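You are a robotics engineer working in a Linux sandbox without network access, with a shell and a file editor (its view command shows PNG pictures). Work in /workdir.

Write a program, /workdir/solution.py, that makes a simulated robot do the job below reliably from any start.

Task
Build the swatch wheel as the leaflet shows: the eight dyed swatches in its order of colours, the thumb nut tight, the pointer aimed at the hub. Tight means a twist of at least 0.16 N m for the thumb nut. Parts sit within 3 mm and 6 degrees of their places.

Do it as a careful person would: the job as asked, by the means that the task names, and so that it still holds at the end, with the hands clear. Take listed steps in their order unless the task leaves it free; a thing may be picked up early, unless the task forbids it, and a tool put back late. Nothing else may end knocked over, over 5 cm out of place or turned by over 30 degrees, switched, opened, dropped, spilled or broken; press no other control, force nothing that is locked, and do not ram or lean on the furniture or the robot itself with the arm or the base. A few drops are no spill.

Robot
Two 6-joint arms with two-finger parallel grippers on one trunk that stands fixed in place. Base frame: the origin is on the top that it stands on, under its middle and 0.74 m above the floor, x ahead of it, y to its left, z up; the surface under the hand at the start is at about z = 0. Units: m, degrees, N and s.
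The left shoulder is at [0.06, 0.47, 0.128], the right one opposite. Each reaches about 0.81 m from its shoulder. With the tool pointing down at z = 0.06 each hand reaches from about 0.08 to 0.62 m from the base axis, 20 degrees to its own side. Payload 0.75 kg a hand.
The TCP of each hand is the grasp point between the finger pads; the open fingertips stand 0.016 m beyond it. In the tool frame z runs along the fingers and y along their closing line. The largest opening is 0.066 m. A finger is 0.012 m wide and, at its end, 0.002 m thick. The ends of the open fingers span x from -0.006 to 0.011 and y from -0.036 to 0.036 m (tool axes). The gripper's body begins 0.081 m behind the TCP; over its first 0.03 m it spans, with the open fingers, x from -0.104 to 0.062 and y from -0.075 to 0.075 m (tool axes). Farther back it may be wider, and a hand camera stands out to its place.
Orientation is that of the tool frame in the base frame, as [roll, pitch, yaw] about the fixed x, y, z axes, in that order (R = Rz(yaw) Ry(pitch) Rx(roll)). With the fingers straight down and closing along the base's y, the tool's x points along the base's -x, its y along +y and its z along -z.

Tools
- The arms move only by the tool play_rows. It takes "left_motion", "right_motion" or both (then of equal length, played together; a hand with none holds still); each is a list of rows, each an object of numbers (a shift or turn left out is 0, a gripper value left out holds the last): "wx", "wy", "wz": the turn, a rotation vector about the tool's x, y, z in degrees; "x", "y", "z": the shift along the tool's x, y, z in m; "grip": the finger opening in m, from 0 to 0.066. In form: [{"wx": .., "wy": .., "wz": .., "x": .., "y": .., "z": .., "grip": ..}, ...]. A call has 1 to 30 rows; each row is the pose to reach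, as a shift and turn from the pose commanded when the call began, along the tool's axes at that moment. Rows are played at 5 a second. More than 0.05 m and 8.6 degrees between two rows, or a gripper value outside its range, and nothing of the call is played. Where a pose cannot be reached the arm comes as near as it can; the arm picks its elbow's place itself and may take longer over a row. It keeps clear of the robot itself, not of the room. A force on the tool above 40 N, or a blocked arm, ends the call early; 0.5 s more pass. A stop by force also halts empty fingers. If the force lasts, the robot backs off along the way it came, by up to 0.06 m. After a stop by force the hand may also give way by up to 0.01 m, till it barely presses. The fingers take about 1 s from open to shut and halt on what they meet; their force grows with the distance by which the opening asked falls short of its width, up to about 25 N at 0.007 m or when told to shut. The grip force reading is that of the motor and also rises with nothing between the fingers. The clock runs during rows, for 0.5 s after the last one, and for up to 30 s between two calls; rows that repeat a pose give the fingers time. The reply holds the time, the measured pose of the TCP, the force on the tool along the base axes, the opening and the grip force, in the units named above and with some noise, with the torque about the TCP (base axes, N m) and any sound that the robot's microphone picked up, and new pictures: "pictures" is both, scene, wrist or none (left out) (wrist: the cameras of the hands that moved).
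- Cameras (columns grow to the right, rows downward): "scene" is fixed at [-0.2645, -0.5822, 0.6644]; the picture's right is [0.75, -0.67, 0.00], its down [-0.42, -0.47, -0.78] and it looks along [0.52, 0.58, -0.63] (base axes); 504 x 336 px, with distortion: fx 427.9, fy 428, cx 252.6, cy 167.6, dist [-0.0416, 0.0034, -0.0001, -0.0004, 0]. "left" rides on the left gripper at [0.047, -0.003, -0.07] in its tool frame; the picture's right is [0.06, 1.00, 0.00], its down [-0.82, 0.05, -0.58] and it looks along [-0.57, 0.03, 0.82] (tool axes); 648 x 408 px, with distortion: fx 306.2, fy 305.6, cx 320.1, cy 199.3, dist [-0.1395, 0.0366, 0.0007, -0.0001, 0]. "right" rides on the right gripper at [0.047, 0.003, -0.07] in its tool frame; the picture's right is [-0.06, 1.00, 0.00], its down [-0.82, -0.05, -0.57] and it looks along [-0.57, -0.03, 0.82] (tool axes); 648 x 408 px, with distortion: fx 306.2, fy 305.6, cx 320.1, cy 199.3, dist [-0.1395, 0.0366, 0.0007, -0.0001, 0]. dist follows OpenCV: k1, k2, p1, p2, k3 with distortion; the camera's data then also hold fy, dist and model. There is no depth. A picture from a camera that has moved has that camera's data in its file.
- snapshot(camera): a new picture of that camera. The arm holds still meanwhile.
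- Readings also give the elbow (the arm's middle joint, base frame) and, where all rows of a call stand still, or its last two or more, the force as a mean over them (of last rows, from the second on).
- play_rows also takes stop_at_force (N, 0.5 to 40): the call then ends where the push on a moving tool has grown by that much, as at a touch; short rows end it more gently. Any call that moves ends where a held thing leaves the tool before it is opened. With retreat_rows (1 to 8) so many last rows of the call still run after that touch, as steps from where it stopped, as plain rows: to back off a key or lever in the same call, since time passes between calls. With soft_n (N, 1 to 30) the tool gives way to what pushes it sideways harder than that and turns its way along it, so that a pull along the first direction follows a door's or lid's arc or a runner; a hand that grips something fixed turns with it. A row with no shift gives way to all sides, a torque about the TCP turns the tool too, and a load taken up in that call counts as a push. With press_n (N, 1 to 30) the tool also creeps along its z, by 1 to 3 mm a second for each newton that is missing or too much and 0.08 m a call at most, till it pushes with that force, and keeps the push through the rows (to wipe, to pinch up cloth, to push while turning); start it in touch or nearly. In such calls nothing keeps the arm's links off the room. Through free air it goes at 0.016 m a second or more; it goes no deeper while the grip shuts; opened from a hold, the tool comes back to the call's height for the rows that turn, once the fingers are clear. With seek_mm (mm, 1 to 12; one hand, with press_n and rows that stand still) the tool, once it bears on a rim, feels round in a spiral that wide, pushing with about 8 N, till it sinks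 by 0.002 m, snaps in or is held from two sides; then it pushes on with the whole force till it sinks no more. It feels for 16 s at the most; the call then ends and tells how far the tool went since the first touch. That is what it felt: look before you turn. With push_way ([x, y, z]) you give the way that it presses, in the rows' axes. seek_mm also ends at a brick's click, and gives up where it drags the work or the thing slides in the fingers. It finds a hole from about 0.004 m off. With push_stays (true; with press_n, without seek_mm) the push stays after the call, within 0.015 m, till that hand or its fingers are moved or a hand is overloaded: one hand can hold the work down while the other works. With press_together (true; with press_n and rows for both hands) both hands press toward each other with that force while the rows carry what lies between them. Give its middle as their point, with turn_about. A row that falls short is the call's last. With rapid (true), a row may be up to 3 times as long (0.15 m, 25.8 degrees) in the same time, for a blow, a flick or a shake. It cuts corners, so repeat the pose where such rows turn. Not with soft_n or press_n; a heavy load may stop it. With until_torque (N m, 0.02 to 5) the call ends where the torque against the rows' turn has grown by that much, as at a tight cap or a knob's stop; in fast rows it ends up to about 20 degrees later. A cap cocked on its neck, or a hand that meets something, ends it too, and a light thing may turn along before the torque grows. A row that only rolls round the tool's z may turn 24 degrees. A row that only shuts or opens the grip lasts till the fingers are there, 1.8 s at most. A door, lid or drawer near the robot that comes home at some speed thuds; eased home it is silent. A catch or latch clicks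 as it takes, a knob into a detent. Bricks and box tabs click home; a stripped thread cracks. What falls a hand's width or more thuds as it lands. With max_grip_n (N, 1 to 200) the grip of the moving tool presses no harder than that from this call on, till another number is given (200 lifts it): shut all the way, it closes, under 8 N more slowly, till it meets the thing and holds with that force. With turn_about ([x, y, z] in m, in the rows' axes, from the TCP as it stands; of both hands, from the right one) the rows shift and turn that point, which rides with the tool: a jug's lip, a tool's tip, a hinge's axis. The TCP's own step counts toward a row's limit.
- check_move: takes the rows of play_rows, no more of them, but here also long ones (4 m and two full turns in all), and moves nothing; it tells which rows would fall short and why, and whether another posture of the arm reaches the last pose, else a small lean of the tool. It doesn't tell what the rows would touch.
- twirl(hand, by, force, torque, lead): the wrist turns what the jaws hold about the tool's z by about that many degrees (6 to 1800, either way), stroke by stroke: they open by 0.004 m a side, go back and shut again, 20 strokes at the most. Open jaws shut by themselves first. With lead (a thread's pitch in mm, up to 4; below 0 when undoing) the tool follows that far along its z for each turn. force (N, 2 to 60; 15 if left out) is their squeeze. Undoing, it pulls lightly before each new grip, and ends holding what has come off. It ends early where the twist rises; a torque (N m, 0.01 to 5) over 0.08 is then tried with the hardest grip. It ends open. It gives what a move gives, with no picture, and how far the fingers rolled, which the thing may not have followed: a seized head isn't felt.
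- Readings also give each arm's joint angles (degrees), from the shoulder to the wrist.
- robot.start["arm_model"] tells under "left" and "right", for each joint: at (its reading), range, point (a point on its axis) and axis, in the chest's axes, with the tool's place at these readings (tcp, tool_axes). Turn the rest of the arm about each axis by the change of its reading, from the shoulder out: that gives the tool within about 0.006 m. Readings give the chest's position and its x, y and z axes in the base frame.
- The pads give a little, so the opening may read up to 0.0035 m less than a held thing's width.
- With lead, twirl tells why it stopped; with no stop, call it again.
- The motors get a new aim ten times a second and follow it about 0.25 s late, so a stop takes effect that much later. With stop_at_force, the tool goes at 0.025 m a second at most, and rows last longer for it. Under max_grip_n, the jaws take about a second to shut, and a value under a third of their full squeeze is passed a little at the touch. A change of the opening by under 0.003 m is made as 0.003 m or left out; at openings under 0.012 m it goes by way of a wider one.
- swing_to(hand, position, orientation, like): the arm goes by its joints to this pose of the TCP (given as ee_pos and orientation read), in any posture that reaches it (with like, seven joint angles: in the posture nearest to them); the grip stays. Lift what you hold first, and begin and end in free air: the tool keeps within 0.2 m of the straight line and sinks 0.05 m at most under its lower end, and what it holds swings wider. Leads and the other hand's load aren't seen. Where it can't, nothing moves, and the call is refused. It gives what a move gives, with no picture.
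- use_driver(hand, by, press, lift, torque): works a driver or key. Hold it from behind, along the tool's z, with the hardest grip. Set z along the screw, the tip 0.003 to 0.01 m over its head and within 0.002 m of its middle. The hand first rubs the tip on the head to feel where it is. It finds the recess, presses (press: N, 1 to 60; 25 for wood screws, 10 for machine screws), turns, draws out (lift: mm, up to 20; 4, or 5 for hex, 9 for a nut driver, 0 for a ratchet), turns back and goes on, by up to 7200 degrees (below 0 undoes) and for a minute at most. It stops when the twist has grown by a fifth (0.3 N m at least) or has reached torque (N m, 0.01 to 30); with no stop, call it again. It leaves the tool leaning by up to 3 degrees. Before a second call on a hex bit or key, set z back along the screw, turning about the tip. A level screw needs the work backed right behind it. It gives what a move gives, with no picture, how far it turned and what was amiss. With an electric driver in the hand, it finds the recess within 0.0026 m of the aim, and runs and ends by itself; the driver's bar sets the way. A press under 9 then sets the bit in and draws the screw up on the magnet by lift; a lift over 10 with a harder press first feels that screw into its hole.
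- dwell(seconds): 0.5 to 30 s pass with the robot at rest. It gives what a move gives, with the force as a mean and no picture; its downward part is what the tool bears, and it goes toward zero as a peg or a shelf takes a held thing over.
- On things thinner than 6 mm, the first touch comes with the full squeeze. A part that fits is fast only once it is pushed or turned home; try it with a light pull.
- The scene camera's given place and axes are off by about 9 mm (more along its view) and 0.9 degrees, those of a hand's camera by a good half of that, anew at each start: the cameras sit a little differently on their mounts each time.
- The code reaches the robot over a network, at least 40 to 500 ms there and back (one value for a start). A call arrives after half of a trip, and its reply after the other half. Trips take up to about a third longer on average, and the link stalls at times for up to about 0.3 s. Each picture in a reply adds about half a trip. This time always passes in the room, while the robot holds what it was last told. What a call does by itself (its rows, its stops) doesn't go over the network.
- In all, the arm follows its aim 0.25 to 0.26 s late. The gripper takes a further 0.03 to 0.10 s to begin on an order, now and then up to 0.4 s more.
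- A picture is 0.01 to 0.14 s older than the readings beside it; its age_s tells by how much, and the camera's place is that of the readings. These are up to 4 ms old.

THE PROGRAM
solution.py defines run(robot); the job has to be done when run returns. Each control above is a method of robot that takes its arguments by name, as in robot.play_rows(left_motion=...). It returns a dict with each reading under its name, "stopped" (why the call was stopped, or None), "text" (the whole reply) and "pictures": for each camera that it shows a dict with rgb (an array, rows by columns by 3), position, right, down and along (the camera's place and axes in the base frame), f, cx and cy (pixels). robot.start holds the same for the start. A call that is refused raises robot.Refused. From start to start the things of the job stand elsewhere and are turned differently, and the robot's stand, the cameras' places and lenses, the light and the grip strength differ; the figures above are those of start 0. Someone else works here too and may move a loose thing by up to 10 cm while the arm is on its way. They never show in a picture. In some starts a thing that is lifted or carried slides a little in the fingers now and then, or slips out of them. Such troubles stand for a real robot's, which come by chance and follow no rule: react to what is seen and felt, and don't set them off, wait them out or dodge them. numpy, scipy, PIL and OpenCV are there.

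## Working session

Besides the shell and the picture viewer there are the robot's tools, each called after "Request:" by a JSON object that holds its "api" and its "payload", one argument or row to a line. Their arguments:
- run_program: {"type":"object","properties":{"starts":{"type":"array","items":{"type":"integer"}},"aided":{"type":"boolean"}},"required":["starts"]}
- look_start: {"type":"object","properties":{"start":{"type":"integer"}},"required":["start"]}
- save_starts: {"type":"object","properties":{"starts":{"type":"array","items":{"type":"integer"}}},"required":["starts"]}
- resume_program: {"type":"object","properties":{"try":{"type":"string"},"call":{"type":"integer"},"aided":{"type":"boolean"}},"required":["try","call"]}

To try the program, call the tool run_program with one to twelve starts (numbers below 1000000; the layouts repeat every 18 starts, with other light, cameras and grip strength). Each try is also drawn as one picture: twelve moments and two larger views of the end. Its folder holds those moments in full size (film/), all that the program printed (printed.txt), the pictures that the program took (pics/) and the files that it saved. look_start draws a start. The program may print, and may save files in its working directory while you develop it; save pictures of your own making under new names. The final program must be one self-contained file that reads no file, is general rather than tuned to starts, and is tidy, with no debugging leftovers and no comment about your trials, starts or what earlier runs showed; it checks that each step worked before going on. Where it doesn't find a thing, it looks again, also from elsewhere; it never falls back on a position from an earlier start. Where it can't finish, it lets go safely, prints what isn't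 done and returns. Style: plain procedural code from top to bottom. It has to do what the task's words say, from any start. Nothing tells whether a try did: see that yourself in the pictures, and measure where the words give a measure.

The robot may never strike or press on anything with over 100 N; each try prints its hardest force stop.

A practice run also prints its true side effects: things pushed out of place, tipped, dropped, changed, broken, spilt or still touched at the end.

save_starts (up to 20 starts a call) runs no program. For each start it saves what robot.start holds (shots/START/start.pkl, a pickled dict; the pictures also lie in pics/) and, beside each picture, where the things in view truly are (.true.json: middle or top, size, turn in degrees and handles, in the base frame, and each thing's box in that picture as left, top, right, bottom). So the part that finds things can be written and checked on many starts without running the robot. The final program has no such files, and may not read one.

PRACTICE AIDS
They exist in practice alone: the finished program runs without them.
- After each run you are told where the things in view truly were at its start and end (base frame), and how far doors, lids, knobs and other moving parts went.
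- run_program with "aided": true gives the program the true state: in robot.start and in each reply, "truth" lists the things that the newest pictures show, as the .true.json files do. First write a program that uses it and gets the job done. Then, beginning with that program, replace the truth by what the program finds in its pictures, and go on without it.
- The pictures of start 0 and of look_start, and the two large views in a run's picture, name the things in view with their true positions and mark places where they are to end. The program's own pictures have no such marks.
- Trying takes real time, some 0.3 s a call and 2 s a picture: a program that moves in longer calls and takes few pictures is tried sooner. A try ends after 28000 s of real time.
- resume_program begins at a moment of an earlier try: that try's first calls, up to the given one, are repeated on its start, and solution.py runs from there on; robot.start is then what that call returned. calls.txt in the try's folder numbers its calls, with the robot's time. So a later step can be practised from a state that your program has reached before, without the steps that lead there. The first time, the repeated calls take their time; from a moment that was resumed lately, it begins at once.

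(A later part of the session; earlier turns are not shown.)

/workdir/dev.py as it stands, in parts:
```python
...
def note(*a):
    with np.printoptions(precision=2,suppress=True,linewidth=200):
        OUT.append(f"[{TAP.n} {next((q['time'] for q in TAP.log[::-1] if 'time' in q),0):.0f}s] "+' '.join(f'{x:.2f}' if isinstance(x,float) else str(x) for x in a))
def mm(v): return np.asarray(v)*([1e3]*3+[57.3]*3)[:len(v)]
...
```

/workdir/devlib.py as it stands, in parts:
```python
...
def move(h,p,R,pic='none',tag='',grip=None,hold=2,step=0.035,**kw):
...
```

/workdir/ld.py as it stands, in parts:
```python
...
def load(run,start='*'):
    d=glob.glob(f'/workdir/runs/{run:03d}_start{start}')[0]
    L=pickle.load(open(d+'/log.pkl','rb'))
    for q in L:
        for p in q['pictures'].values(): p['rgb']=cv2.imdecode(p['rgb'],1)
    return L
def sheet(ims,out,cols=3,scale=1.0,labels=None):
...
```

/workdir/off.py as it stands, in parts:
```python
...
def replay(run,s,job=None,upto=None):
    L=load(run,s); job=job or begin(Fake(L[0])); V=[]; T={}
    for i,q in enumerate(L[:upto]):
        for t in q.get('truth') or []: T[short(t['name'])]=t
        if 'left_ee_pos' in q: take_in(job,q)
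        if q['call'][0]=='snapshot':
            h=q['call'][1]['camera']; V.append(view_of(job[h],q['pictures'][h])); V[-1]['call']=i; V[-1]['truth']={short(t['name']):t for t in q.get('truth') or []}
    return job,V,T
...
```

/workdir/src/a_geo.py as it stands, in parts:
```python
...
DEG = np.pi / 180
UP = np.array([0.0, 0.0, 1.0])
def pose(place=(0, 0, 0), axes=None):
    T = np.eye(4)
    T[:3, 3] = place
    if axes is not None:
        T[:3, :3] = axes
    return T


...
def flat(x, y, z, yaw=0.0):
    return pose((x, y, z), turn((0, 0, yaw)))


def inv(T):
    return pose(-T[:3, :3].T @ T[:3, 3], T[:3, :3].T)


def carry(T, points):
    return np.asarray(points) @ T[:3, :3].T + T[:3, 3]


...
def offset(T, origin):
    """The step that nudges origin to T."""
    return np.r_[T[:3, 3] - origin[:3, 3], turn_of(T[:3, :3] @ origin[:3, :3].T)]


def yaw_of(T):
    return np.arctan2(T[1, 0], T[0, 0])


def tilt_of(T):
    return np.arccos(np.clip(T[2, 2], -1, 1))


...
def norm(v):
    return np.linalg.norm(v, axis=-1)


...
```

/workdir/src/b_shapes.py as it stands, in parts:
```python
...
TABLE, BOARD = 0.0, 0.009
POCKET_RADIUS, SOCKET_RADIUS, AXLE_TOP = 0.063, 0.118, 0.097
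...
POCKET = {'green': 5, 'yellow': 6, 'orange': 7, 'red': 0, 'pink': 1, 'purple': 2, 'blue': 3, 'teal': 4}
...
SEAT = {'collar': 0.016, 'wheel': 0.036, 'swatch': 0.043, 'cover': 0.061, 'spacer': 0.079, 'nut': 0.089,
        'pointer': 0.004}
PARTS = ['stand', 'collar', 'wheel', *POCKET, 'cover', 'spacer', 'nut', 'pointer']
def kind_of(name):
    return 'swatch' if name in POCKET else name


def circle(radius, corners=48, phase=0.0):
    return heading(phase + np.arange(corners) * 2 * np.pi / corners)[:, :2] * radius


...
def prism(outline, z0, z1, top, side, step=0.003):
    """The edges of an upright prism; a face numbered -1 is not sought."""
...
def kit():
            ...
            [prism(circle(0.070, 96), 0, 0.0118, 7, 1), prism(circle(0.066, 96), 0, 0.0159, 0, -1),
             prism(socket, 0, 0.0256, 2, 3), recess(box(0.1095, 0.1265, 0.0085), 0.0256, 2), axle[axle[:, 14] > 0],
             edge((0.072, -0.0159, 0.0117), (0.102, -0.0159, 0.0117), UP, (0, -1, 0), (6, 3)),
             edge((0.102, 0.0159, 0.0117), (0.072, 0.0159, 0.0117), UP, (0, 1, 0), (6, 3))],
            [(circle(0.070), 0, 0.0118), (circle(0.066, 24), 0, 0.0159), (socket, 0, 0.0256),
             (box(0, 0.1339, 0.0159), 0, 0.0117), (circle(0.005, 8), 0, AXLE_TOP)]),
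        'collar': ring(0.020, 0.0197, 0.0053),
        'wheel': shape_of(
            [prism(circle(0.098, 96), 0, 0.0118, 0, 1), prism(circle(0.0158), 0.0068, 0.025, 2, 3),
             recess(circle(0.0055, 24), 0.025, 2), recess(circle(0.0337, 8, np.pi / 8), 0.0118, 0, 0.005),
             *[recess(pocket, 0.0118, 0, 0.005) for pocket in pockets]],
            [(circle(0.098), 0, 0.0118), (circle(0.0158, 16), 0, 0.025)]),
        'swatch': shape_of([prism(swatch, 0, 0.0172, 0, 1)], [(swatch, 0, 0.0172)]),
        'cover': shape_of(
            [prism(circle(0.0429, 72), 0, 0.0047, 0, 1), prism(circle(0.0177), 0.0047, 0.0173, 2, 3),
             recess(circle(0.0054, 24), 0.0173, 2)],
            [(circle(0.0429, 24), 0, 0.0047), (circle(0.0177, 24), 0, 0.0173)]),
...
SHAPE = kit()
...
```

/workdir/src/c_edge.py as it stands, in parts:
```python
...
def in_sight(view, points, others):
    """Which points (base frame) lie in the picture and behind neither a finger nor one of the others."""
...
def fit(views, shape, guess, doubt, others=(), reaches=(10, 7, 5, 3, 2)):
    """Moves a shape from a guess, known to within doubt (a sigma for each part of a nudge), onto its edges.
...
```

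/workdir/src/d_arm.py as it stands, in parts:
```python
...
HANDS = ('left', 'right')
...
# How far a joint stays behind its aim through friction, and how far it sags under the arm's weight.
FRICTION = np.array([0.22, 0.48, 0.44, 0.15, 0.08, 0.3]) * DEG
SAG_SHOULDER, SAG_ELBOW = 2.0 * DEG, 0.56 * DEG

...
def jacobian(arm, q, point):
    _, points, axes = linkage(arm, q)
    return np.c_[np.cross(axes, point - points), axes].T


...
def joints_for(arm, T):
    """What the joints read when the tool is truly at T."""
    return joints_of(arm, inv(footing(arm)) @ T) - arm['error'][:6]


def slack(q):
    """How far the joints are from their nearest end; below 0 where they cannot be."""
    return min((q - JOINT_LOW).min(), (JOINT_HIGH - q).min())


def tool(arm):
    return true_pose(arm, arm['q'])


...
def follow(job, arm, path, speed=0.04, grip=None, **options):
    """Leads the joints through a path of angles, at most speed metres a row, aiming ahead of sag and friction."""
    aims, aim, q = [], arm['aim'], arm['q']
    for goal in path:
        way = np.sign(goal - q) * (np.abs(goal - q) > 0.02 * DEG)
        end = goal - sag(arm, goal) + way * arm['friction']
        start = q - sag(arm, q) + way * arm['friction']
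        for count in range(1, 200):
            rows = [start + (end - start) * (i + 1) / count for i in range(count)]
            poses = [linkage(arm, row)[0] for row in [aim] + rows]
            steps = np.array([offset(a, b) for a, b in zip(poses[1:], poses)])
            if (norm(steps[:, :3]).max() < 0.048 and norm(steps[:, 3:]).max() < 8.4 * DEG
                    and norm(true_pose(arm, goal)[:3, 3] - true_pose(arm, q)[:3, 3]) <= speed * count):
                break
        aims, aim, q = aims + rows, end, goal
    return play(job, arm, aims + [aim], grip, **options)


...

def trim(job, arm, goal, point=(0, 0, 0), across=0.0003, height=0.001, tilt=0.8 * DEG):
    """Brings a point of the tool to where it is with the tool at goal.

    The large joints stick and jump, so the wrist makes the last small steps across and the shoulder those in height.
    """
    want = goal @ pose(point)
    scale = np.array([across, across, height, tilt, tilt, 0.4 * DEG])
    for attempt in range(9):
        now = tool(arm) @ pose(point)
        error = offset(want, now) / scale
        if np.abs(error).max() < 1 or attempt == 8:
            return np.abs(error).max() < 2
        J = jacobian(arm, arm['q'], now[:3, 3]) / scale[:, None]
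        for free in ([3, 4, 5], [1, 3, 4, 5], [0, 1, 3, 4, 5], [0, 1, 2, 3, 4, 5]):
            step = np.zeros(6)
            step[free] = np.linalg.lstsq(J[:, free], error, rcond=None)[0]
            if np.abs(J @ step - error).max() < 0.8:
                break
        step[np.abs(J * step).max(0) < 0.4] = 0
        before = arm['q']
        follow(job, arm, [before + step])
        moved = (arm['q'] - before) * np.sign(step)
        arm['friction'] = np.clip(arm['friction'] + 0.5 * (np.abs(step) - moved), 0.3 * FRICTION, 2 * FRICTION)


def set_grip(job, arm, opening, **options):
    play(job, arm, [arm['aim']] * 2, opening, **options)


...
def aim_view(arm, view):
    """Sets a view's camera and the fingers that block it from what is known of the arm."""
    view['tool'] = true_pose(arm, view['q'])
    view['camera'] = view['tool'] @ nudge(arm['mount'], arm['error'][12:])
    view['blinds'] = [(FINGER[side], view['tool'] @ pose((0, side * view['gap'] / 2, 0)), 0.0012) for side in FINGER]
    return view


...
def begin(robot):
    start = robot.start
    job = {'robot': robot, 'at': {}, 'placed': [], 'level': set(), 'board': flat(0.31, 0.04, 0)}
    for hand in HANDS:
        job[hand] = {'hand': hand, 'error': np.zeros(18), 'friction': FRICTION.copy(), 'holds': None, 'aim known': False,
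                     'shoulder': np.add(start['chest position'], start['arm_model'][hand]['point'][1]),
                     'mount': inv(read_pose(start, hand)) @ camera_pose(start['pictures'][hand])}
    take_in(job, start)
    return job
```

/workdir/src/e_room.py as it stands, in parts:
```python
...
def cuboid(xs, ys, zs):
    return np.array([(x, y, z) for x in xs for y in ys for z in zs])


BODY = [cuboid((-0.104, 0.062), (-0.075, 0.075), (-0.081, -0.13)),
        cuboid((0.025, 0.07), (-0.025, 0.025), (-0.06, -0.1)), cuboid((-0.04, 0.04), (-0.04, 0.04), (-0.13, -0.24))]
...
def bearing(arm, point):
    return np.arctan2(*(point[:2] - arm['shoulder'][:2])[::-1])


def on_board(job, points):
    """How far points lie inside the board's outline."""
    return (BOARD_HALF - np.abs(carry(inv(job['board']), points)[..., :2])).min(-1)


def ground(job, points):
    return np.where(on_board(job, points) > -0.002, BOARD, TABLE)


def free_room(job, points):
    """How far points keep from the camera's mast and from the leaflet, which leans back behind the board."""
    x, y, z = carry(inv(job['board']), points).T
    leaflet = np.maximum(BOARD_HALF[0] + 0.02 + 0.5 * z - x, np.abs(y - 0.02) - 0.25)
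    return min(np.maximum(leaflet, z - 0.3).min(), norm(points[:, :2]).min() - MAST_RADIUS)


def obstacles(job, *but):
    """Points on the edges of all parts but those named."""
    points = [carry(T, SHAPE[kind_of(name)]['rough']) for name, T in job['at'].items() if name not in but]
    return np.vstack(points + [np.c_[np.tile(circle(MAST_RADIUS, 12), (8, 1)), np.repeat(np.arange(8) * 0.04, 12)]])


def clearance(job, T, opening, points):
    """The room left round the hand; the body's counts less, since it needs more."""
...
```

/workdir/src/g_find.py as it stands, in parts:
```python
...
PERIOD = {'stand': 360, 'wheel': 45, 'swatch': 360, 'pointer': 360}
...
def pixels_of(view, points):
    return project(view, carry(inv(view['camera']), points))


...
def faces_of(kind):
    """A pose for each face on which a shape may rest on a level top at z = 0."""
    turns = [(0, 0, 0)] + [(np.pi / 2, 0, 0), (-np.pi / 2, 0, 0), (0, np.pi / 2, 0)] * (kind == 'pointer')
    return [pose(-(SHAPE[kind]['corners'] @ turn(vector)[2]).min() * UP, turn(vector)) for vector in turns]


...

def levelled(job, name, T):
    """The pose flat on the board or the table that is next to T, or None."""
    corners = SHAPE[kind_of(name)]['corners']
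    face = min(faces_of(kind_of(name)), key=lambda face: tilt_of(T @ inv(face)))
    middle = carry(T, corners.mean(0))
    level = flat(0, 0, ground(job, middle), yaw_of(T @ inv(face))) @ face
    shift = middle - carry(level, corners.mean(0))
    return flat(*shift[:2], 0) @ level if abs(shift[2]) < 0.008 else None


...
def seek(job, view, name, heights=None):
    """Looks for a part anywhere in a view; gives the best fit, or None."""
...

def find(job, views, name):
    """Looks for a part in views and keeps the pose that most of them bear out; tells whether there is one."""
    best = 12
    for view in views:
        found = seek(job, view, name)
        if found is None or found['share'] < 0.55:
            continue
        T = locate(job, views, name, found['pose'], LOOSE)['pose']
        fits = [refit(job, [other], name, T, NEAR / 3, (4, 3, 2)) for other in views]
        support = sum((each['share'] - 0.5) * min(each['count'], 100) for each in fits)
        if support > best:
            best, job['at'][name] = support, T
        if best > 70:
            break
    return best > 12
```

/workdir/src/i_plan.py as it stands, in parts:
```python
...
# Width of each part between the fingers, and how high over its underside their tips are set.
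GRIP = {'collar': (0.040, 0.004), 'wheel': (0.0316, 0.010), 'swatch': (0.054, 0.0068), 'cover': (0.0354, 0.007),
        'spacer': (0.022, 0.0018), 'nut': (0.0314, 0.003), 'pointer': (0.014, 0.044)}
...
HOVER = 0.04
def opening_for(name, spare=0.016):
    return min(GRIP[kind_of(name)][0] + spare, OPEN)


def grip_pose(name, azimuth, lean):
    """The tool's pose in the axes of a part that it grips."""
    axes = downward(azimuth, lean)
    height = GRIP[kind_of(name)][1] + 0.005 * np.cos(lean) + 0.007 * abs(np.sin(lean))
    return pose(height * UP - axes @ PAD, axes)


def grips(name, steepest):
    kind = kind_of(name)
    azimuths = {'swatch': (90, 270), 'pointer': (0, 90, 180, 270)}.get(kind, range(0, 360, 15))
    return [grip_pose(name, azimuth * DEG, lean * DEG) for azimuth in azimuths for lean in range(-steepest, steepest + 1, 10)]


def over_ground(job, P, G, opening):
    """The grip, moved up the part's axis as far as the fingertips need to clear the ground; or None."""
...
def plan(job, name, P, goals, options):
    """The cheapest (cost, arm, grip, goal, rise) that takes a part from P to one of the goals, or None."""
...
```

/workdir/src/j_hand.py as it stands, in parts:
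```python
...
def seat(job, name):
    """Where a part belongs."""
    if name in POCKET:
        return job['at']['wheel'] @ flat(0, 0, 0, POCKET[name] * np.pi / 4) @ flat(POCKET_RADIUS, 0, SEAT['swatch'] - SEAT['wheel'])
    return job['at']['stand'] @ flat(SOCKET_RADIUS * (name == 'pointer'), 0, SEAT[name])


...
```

View /workdir/tmp/a.png

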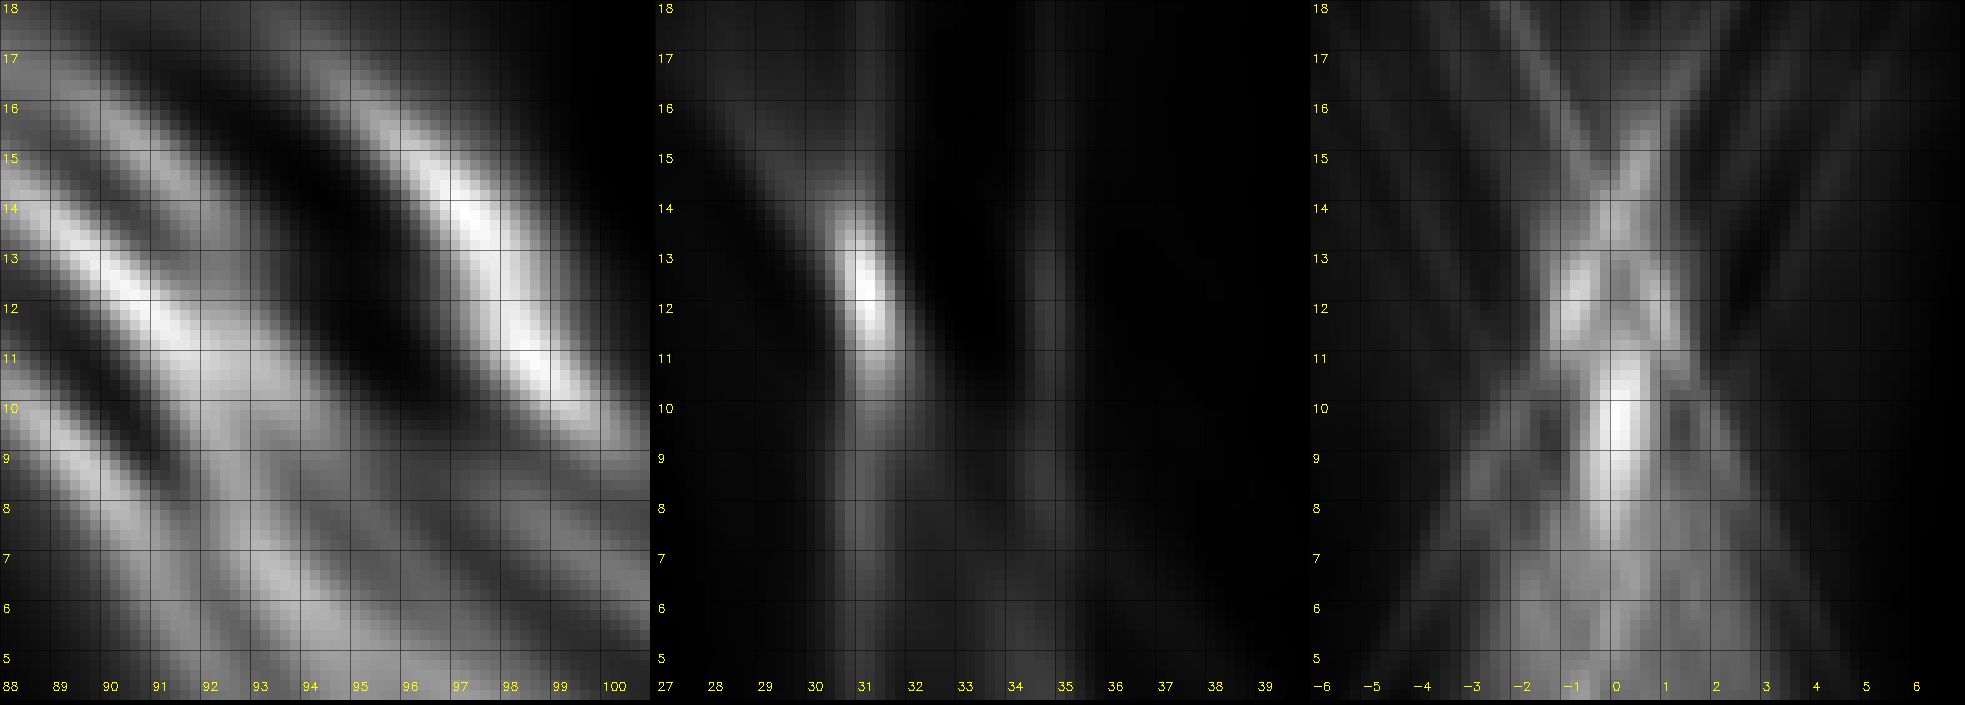

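```bash
cd /workdir && python3 - <<'E'
def sub(p,a,b):
    s=open(p).read(); assert a in s,(p,a); open(p,'w').write(s.replace(a,b))
sub('src/b_shapes.py',"[prism(circle(0.098, 96), 0, 0.0118, 0, 1), prism(circle(0.0158)","[prism(circle(0.0978, 96), 0, 0.0131, 0, 1), prism(circle(0.0158)")
p='src/d_arm.py'
sub(p,"FRICTION = np.array([0.22, 0.48, 0.44, 0.15, 0.08, 0.3]) * DEG","FRICTION = np.array([0.2, 0.48, 0.48, 0.15, 0.16, 0.25]) * DEG")
sub(p,"2.0 * DEG, 0.56 * DEG","2.15 * DEG, 0.56 * DEG")
s=open(p).read().replace("way * arm['friction']","way * FRICTION").replace("'friction': FRICTION.copy(), ","")
a=s.index("def trim("); b=s.index("def set_grip(")
s=s[:a]+'''def trim(job, arm, goal, point=(0, 0, 0), across=0.0005, height=0.001, tilt=1.0 * DEG):
    """Brings a point of the tool to where it is with the tool at goal.

    The joints stick and jump, so as few as will do are moved, and one that stays stuck is led further ahead.
    """
    want, ahead = goal @ pose(point), np.zeros(6)
    scale = np.array([across, across, height, tilt, tilt, 0.7 * DEG])
    for attempt in range(9):
        now = tool(arm) @ pose(point)
        error = offset(want, now) / scale
        if np.abs(error).max() < 1 + 0.1 * attempt:
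            break
        J = jacobian(arm, arm['q'], now[:3, 3]) / scale[:, None]
        for free in ([3, 4, 5], [1, 3, 4, 5], [0, 1, 3, 4, 5], [0, 1, 2, 3, 4, 5]):
            step = np.zeros(6)
            step[free] = np.linalg.lstsq(J[:, free], error, rcond=None)[0]
            if np.abs(J @ step - error).max() < 0.8:
                break
        step[np.abs(J * step).max(0) < 0.5] = 0
        before, way = arm['q'], np.sign(step)
        follow(job, arm, [before + step + way * ahead])
        ahead = ((arm['q'] - before) * way < 0.35 * np.abs(step)) * (ahead + 0.3 * FRICTION + 0.05 * DEG)
    note('    trim', attempt, mm(offset(tool(arm) @ pose(point), want)))  #dev


'''+s[b:]
open(p,'w').write(s)
p='src/g_find.py'
sub(p,"def find(job, views, name):","def find(job, views, name, heights=None):")
sub(p,"        found = seek(job, view, name)\n","        found = seek(job, view, name, heights)\n")
E
cat >> src/i_plan.py <<'E'
def free_spots(job, name):
    """A few level spots with room to set a part down, from the middle between the arms outward."""
    reach = SHAPE[kind_of(name)]['radius'] + 0.03 * (name == 'pointer')
    spots, points = cuboid(np.arange(0.14, 0.47, 0.02), np.arange(-0.4, 0.41, 0.02), (0,)), obstacles(job, name)
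    room = np.array([norm((points - spot)[:, :2]).min() for spot in spots])
    room = np.minimum(room, norm((spots - job['at']['stand'][:3, 3])[:, :2]) - SHAPE['wheel']['radius'])
    spots = spots[(room > reach + 0.02) & (np.abs(on_board(job, spots)) > SHAPE[kind_of(name)]['radius'] + 0.012)]
    chosen = []
    for spot in spots[np.argsort(norm(spots - (0.25, 0, 0)))]:
        if all(norm(spot - other) > 0.05 for other in chosen):
            chosen.append(spot)
    return [spot + ground(job, spot) * UP for spot in chosen]


def rests(job, name, face):
    """Poses in which a part may be set down on that face, a list for each free spot."""
    yaws = range(0, PERIOD.get(kind_of(name), 1), 30)
    return [[flat(*spot, yaw * DEG) @ face for yaw in yaws] for spot in free_spots(job, name)]


def last_move(job, name, P, goal):
    """The plan that takes a part from P into its place."""
    options = grips(name, STEEPEST.get(kind_of(name), 40))
    if name == 'pointer':
        options = [G for G in options if abs(G[1, 1]) > 0.9]
    return plan(job, name, P, [(goal, hover_over(name), 0)], options)


def move_aside(job, name, P, goal, steps):
    """The plan that sets a part down from where it gets into its place in so many more moves."""
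    face = np.eye(4) if steps == 1 else resting_face(name, P)
    goals, best = [], None
    for poses in rests(job, name, face)[:24 if steps == 1 else 3]:
        onward = [last_move(job, name, S, goal) if steps == 1 else move_aside(job, name, S, goal, 1) for S in poses]
        goals = [(S, HOVER, then[0]) for S, then in zip(poses, onward) if then]
        first = plan(job, name, P, goals, grips(name, 60 if name == 'pointer' else 40)) if goals else None
        if first and best:
            return min(first, best, key=lambda move: move[0])
        best = best or first
    return best


E
python3 - <<'E'
def sub(p,a,b):
    s=open(p).read(); assert a in s,(p,a); open(p,'w').write(s.replace(a,b))
p='/workdir/src/i_plan.py'
sub(p,"PAD = ","# How far the fingers may lean against a part's axis when it goes into its place; the nut is turned about their line.\nSTEEPEST = {'nut': 0, 'wheel': 10, 'swatch': 20, 'pointer': 30}\nPAD = ")
sub(p,"def grip_pose(",'''def entry_of(name):
    """How high over its place a part begins to fit."""
    return {'swatch': 0.007, 'pointer': 0.0256 - SEAT['pointer']}.get(kind_of(name)) or AXLE_TOP - SEAT[name]


def hover_over(name):
    return max(entry_of(name) + 0.014, 0.028)


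def grip_pose(''')
sub(p,"'swatch': (0.054, 0.0068)","'swatch': (0.054, 0.007)")
sub(p,"    goals, best = [], None\n","    best = None\n")
p='/workdir/src/g_find.py'
sub(p,'''def levelled(job, name, T):
    """The pose flat on the board or the table that is next to T, or None."""
    corners = SHAPE[kind_of(name)]['corners']
    face = min(faces_of(kind_of(name)), key=lambda face: tilt_of(T @ inv(face)))
''','''def resting_face(name, T):
    return min(faces_of(kind_of(name)), key=lambda face: tilt_of(T @ inv(face)))


def levelled(job, name, T):
    """The pose flat on the board or the table that is next to T, or None."""
    corners, face = SHAPE[kind_of(name)]['corners'], resting_face(name, T)
''')
E
cat > t13.py <<'E'
exec(open('off.py').read())
J=pickle.load(open('tmp/jobs.pkl','rb'))
def desc(job,name,r):
    if not r: return 'None'
    c,arm,G,P,_=r; T=job['at'][name]@G
    return f"{arm['hand'][0]} c{c:.1f} lean{np.arccos(-T[2,2])/DEG:.0f}/{np.arccos(-(P@G)[2,2])/DEG:.0f}"
for s in map(int,sys.argv[1:]):
    job=J[s]; o=[]
    for name in PARTS[1:]:
        t=time.time()
        if name in POCKET:
            handy=bearing(job['right'],job['at']['stand'][:3,3])+np.pi-np.pi/4-POCKET[name]*np.pi/4
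            r0=last_move(job,name,job['at'][name],seat(job,name)); keep=job['at']['wheel']
            job['at']['wheel']=flat(*keep[:3,3],handy); r1=last_move(job,name,job['at'][name],seat(job,name))
            if r1 and (not r0 or r0[0]>r1[0]+1): o.append('TURN')
            else: job['at']['wheel']=keep
        goal=seat(job,name); r=last_move(job,name,job['at'][name],goal); k=''
        for steps in(1,2,1):
            if r: break
            a=move_aside(job,name,job['at'][name],goal,steps)
            if a: k+=f'[aside{steps} {desc(job,name,a)} to {a[3][:3,3]}]'; job['at'][name]=a[3]; r=last_move(job,name,job['at'][name],goal)
        o.append(f'{name}{k} {desc(job,name,r)}'+(f' ({time.time()-t:.0f}s)' if time.time()-t>2 else ''))
        job['at'][name]=goal
        if name=='wheel': job['at'][name]=flat(*goal[:3,3],bearing(job['right'],goal[:3,3])+np.pi-np.pi/4-5*np.pi/4)
    print(s,'; '.join(o),flush=True)
E
(OMP_NUM_THREADS=1 timeout 500 python3 t13.py 0 3 6 10 14 16 > tmp/a.txt 2>&1 & OMP_NUM_THREADS=1 timeout 500 python3 t13.py 1 4 7 11 15 > tmp/b.txt 2>&1; wait); cat tmp/a.txt tmp/b.txt
```

```text
0 collar l c0.3 lean0/0; wheel l c0.3 lean0/0; green r c2.5 lean14/10; yellow r c1.7 lean0/0; orange l c2.6 lean14/0; TURN; red r c1.8 lean0/0; pink r c1.7 lean0/0; purple r c1.7 lean0/0; TURN; blue r c1.8 lean0/0; teal r c1.6 lean0/0; cover l c0.4 lean0/0; spacer r c4.6 lean20/20; nut l c1.2 lean0/0; pointer r c0.3 lean0/0
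3 collar l c1.1 lean9/10; wheel l c0.3 lean0/0; green r c1.7 lean0/0; yellow r c2.2 lean1/0; orange r c1.7 lean0/0; TURN; red r c1.7 lean0/0; pink r c1.6 lean0/0; purple r c1.7 lean0/0; blue r c5.4 lean20/20; TURN; teal r c1.7 lean0/0; cover l c0.5 lean0/0; spacer l c3.3 lean10/10; nut[aside1 r c10.3 lean30/30 to [0.18 0.   0.  ]] l c0.5 lean0/0; pointer[aside1 r c19.3 lean40/50 to [0.16 0.   0.  ]] r c0.5 lean0/0
6 collar l c0.4 lean0/0; wheel l c0.3 lean0/0; green r c1.8 lean0/0; yellow r c1.6 lean0/0; orange r c1.7 lean0/0; red r c1.8 lean0/0; TURN; pink r c1.7 lean0/0; purple r c1.6 lean0/0; blue r c1.6 lean0/0; teal r c1.8 lean0/0; cover l c0.4 lean0/0; spacer r c1.9 lean10/10; nut[aside1 r c0.9 lean0/0 to [ 0.2  -0.06  0.01]] l c0.5 lean0/0; pointer[aside1 r c21.2 lean40/50 to [ 0.22 -0.12  0.01]] l c2.3 lean10/10
10 collar l c2.4 lean8/10; wheel l c0.4 lean0/0; green r c1.7 lean0/0; yellow r c1.7 lean0/0; orange r c1.6 lean0/0; red r c1.6 lean0/0; pink r c2.1 lean10/10; TURN; purple r c1.7 lean0/0; blue r c1.6 lean0/0; teal r c1.6 lean0/0; cover l c0.5 lean0/0; spacer l c1.1 lean0/0; nut r c1.1 lean0/0; pointer[aside1 r c19.2 lean40/50 to [ 0.26 -0.2   0.01]] r c0.3 lean0/0
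14 collar l c1.4 lean12/10; wheel l c0.3 lean0/0; green r c1.7 lean0/0; yellow r c1.7 lean0/0; orange None (47s); TURN; red r c1.7 lean0/0; pink r c1.7 lean0/0; purple r c3.8 lean22/0; TURN; blue r c1.8 lean0/0; teal r c1.6 lean0/0; cover l c0.5 lean0/0; spacer l c1.9 lean10/10; nut[aside1 r c2.0 lean10/10 to [0.18 0.   0.  ]] l c0.4 lean0/0; pointer r c0.4 lean0/0
16 collar l c0.3 lean0/0; wheel l c0.3 lean0/0; green r c1.7 lean0/0; yellow r c1.6 lean0/0; orange r c2.5 lean14/0; TURN; red r c1.7 lean0/0; pink r c1.6 lean0/0; purple r c1.7 lean0/0; TURN; blue r c1.8 lean0/0; teal r c1.7 lean0/0; cover l c0.5 lean0/0; spacer r c5.1 lean20/20; nut[aside1 r c1.9 lean10/10 to [0.18 0.   0.  ]] l c0.5 lean0/0; pointer[aside1 r c19.3 lean40/50 to [ 0.16 -0.06  0.  ]] r c0.4 lean0/0
1 collar r c0.4 lean0/0; wheel l c0.4 lean0/0; green r c1.8 lean0/0; yellow r c1.6 lean0/0; orange r c1.7 lean0/0; red r c1.7 lean0/0; pink r c2.2 lean10/10; TURN; purple r c1.6 lean0/0; blue r c1.6 lean0/0; teal r c1.6 lean0/0; cover l c0.5 lean0/0; spacer l c1.1 lean0/0; nut r c0.7 lean0/0; pointer r c0.3 lean0/0
4 collar l c1.6 lean13/10; wheel l c0.3 lean0/0; green r c1.8 lean3/10; yellow r c1.7 lean0/0; orange r c1.7 lean0/0; TURN; red r c1.7 lean0/0; pink r c2.4 lean13/10; purple r c1.7 lean0/0; TURN; blue r c2.2 lean0/0; teal r c2.4 lean0/0; cover l c0.4 lean0/0; spacer l c1.0 lean0/0; nut l c1.2 lean0/0; pointer r c0.3 lean0/0
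7 collar l c0.3 lean0/0; wheel l c0.3 lean0/0; green r c1.8 lean0/0; yellow r c1.6 lean0/0; orange r c1.8 lean0/0; TURN; red r c1.8 lean0/0; pink r c2.5 lean13/10; purple r c1.8 lean0/0; TURN; blue r c1.8 lean0/0; teal r c1.6 lean0/0; cover l c0.4 lean0/0; spacer r c5.0 lean20/20; nut[aside1 r c2.9 lean10/10 to [0.16 0.   0.  ]] l c0.5 lean0/0; pointer None (182s)
11 collar l c1.5 lean13/10; wheel l c0.3 lean0/0; green r c1.7 lean0/0; yellow r c1.7 lean0/0; orange r c1.8 lean0/0; TURN; red r c1.7 lean0/0; pink r c1.6 lean0/0; purple r c3.6 lean21/0; TURN; blue r c5.4 lean20/20; teal r c1.7 lean0/0; cover l c0.5 lean0/0; spacer l c1.1 lean0/0; nut[aside1 r c4.5 lean20/20 to [0.18 0.   0.  ]] l c0.5 lean0/0; pointer r c0.3 lean0/0
15 collar l c0.3 lean0/0; wheel l c0.4 lean0/0; green r c1.8 lean0/0; yellow r c1.6 lean0/0; orange r c1.7 lean3/10; red r c1.7 lean0/0; TURN; pink r c1.6 lean0/0; purple r c1.6 lean0/0; blue r c1.6 lean0/0; teal r c1.7 lean0/0; cover l c0.5 lean0/0; spacer l c1.3 lean0/0; nut None (21s); pointer[aside1 r c19.2 lean40/50 to [ 0.16 -0.12  0.  ]] r c0.3 lean0/0
```

```bash
cd /workdir && cat > t14.py <<'E'
exec(open('off.py').read())
J=pickle.load(open('tmp/jobs.pkl','rb'))
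for s,name in((14,'orange'),(7,'pointer'),(15,'nut')):
    job=J[s]
    for n in PARTS[1:PARTS.index(name)]: job['at'][n]=seat(job,n)
    P=job['at'][name]; print(s,name,P[:3,3],'axes',P[:3,:3].T.round(2).tolist(),'board',job['board'][:2,3],yaw_of(job['board'])/DEG); pts=obstacles(job,name); rows=[]
    for h in HANDS:
        for G in grips(name,60 if name=='pointer' else 40):
            T=P@G
            if T[2,2]>-.55: continue
            G2=over_ground(job,P,G,opening_for(name)); q=joints_for(job[h],T); sl=min(slack(q),slack(joints_for(job[h],pose(HOVER*UP)@T)))
            body=carry(T,np.vstack(BODY))
            rows.append((sl/DEG,f"{h} lean{np.arccos(-T[2,2])/DEG:.0f} camz{T[2,0]:.2f} slack{sl/DEG:.0f} q{(q/DEG).round()} gr{G2 is not None} clear{clearance(job,T,opening_for(name),pts)*1e3:.0f} free{free_room(job,body)*1e3:.0f} low{(body[:,2].min()-BOARD)*1e3:.0f}"))
    for r in sorted(rows,reverse=True)[:14]: print('  ',r[1])
E
python3 t14.py; python3 - <<'E'
import json
for s in range(18):
    T={t['name']:t for t in json.load(open(f'/workdir/shots/{s}/pics/000_scene.true.json'))['things']}
    print(s,[(n.split()[-1] if 'swatch'!=n.split()[-1] else n.split()[0],t['centre'][:2],t['yaw']) for n,t in T.items() if n in('thumb nut','hub spacer','pointer post') or t['centre'][0]<0.17])
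E
```

```text
14 orange [ 0.11 -0.05  0.  ] axes [[0.93, -0.36, 0.0], [0.36, 0.93, 0.0], [-0.0, -0.0, 1.0]] board [0.37 0.06] 0.5
   left lean20 camz0.34 slack20 q[ -80.   29.   91.  -19.   44. -141.] grTrue clear-12 free-3 low56
   left lean20 camz-0.34 slack20 q[-80.  29.  91. -19.  44.  39.] grTrue clear-12 free22 low48
   right lean20 camz0.34 slack20 q[80. 35. 81.  6. 86. 10.] grTrue clear-12 free-3 low56
   right lean10 camz0.17 slack19 q[81. 28. 91.  4. 73. 11.] grTrue clear-12 free12 low76
   left lean10 camz0.17 slack18 q[ -82.   33.   81.  -10.   57. -150.] grTrue clear-12 free12 low76
   left lean10 camz-0.17 slack18 q[-82.  33.  81. -10.  58.  30.] grTrue clear-12 free28 low62
   left lean30 camz-0.50 slack18 q[-78.  26.  99. -35.  33.  55.] grTrue clear-12 free2 low32
   left lean30 camz0.50 slack18 q[ -77.   26.  100.  -35.   33. -125.] grTrue clear-12 free-6 low33
   right lean0 camz-0.00 slack17 q[ 83.  22. 101.   2.  59.  13.] grTrue clear-12 free32 low74
   right lean30 camz0.50 slack17 q[80. 42. 71.  8. 99. 10.] grTrue clear-12 free-6 low33
   left lean0 camz0.00 slack16 q[-84.  39.  69.  -4.  72.  25.] grTrue clear-12 free19 low74
   right lean10 camz-0.17 slack16 q[ 84.  17. 110.  -3.  46.  17.] grTrue clear-12 free29 low62
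   left lean0 camz-0.00 slack15 q[ -84.   39.   70.   -4.   72. -155.] grTrue clear-12 free32 low74
   left lean10 camz0.17 slack15 q[-85.  47.  55.  -0.  87.  23.] grTrue clear-12 free2 low76
7 pointer [ 0.51 -0.28  0.01] axes [[0.15, 0.99, -0.0], [-0.0, 0.0, 1.0], [0.99, -0.15, 0.0]] board [0.35 0.07] -1.0
   left lean50 camz0.77 slack-13 q[-51.  78.  11. -36. 124. -53.] grTrue clear-29 free59 low-23
   left lean50 camz-0.77 slack-13 q[-51.  78.  11. -36. 124. 127.] grTrue clear-16 free55 low-10
   left lean40 camz0.64 slack-13 q[-52.  77.  11. -28. 119. -49.] grTrue clear-5 free56 low1
   left lean40 camz-0.64 slack-13 q[-52.  77.  11. -28. 119. 131.] grTrue clear1 free52 low7
   left lean30 camz0.50 slack-13 q[-53.  75.  11. -20. 113. -47.] grTrue clear19 free53 low25
   left lean30 camz-0.50 slack-13 q[-53.  75.  11. -20. 113. 133.] grTrue clear18 free61 low24
   right lean40 camz0.64 slack-13 q[ 14.  75.  11.  18. 130.  28.] grTrue clear-5 free56 low1
   right lean40 camz-0.64 slack-13 q[  14.   75.   11.   18.  130. -152.] grTrue clear1 free52 low7
   right lean30 camz0.50 slack-13 q[ 15.  73.  11.  13. 123.  26.] grTrue clear19 free53 low25
   right lean30 camz-0.50 slack-13 q[  15.   73.   11.   13.  123. -154.] grTrue clear18 free61 low24
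   right lean50 camz0.77 slack-18 q[ 13.  78.  11.  24. 137.  31.] grTrue clear-29 free59 low-23
   right lean50 camz-0.77 slack-18 q[  13.   78.   11.   24.  137. -149.] grTrue clear-16 free55 low-10
15 nut [ 0.44 -0.02  0.01] axes [[0.98, -0.17, -0.0], [0.17, 0.98, 0.0], [0.0, -0.0, 1.0]] board [0.36 0.01] -0.5
   right lean20 camz-0.34 slack27 q[49. 39. 72.  3. 48. -3.] grTrue clear-12 free64 low53
   right lean40 camz0.64 slack27 q[ 60.  39.  79. -43.  46. -99.] grTrue clear-30 free144 low14
   right lean40 camz-0.64 slack27 q[ 60.  39.  79. -43.  46.  81.] grTrue clear-30 free145 low21
   right lean40 camz0.64 slack27 q[38. 39. 79. 49. 47. 93.] grTrue clear-10 free18 low14
   right lean40 camz-0.64 slack27 q[ 38.  39.  79.  49.  47. -86.] grTrue clear-10 free35 low21
   right lean30 camz-0.50 slack27 q[ 43.  37.  79.  29.  42. -54.] grTrue clear-13 free71 low37
   right lean20 camz-0.34 slack27 q[51. 39. 71. -4. 50. 18.] grTrue clear-13 free67 low53
   right lean20 camz-0.34 slack27 q[ 47.  39.  71.  10.  50. -24.] grTrue clear-11 free69 low53
   right lean30 camz0.50 slack27 q[ 43.  37.  79.  29.  42. 125.] grTrue clear-13 free66 low38
   right lean30 camz-0.50 slack27 q[ 55.  37.  79. -23.  42.  49.] grTrue clear-21 free102 low37
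   right lean30 camz0.50 slack26 q[  55.   37.   79.  -23.   41. -131.] grTrue clear-25 free120 low38
   right lean30 camz0.50 slack26 q[  57.   40.   72.  -27.   52. -114.] grTrue clear-30 free125 low38
   right lean30 camz-0.50 slack26 q[ 57.  40.  72. -27.  52.  65.] grTrue clear-26 free118 low37
   right lean30 camz0.50 slack25 q[ 40.  41.  72.  33.  52. 109.] grTrue clear-11 free30 low38
0 [('spacer', [0.479, -0.031], -114.0), ('post', [0.489, -0.34], -38.0), ('nut', [0.454, 0.04], 5.0)]
1 [('collar', [0.116, -0.139], -57.0), ('post', [0.445, -0.391], 178.0), ('nut', [0.444, -0.055], 77.0)]
2 [('spacer', [0.43, -0.031], 69.0), ('post', [0.402, -0.357], 94.0), ('nut', [0.452, 0.037], 87.0)]
3 [('spacer', [0.44, 0.105], 36.0), ('post', [0.511, -0.407], -169.0), ('nut', [0.465, 0.036], -114.0)]
4 [('spacer', [0.474, 0.119], 6.0), ('post', [0.415, -0.295], 115.0), ('nut', [0.456, 0.033], 94.0)]
5 [('spacer', [0.424, 0.06], -140.0), ('post', [0.487, -0.352], -88.0), ('nut', [0.463, -0.019], 163.0)]
6 [('collar', [0.138, 0.08], -100.0), ('spacer', [0.406, -0.092], -126.0), ('post', [0.371, -0.449], -27.0), ('nut', [0.41, -0.009], 51.0)]
7 [('spacer', [0.501, -0.049], -131.0), ('post', [0.537, -0.304], 81.0), ('nut', [0.429, 0.002], 175.0)]
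8 [('collar', [0.161, 0.242], -48.0), ('spacer', [0.437, 0.093], 19.0), ('post', [0.481, -0.318], 158.0), ('nut', [0.49, -0.011], 152.0)]
9 [('spacer', [0.498, 0.08], 26.0), ('post', [0.473, -0.365], 37.0), ('nut', [0.454, 0.026], 77.0)]
10 [('collar', [0.152, -0.037], 136.0), ('purple', [0.125, -0.315], 81.0), ('spacer', [0.41, 0.084], -35.0), ('post', [0.501, -0.387], -55.0), ('nut', [0.451, -0.08], 157.0)]
11 [('spacer', [0.367, 0.195], -153.0), ('post', [0.538, -0.312], -174.0), ('nut', [0.48, 0.01], -90.0)]
12 [('spacer', [0.496, 0.082], 15.0), ('post', [0.408, -0.283], 179.0), ('nut', [0.48, 0.01], -90.0)]
13 [('spacer', [0.357, 0.229], 101.0), ('post', [0.485, -0.292], -46.0), ('nut', [0.5, -0.04], 86.0)]
14 [('orange', [0.102, -0.051], -22.0), ('spacer', [0.491, 0.063], 108.0), ('post', [0.447, -0.326], -6.0), ('nut', [0.489, -0.034], -4.0)]
15 [('spacer', [0.452, 0.058], 117.0), ('post', [0.454, -0.468], -118.0), ('nut', [0.442, -0.018], 110.0)]
16 [('collar', [0.128, 0.218], 36.0), ('spacer', [0.446, 0.0], -74.0), ('post', [0.41, -0.397], -22.0), ('nut', [0.502, -0.049], 131.0)]
17 [('spacer', [0.467, 0.075], 91.0), ('post', [0.473, -0.327], 107.0), ('nut', [0.456, 0.003], 24.0)]
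```

```bash
cd /workdir && cat > t15.py <<'E'
exec(open('off.py').read())
J=pickle.load(open('tmp/jobs.pkl','rb')); jb,V,T=replay(8,14); ims=[]
for v in V:
    aim_view(J[14][v['hand']],v)
    P=np.array([(*p,z) for p in circle(.035,24) for z in(0,.05,.1,.15)]); ok=in_sight(v,P,[])
    if ok.sum()>24 and v['gap']>.06:
        im=v['rgb'].copy()
        for p in pixels_of(v,P[ok]): cv2.circle(im,tuple(p.round().astype(int).tolist()),1,(0,255,0),-1)
        ims.append(im)
sc=cv2.imread('shots/14/pics/000_scene.png')[:,:,::-1]
sheet(ims[:5]+[sc],'tmp/a.png',3)
E
python3 t15.py
```

```text
(no output)
```

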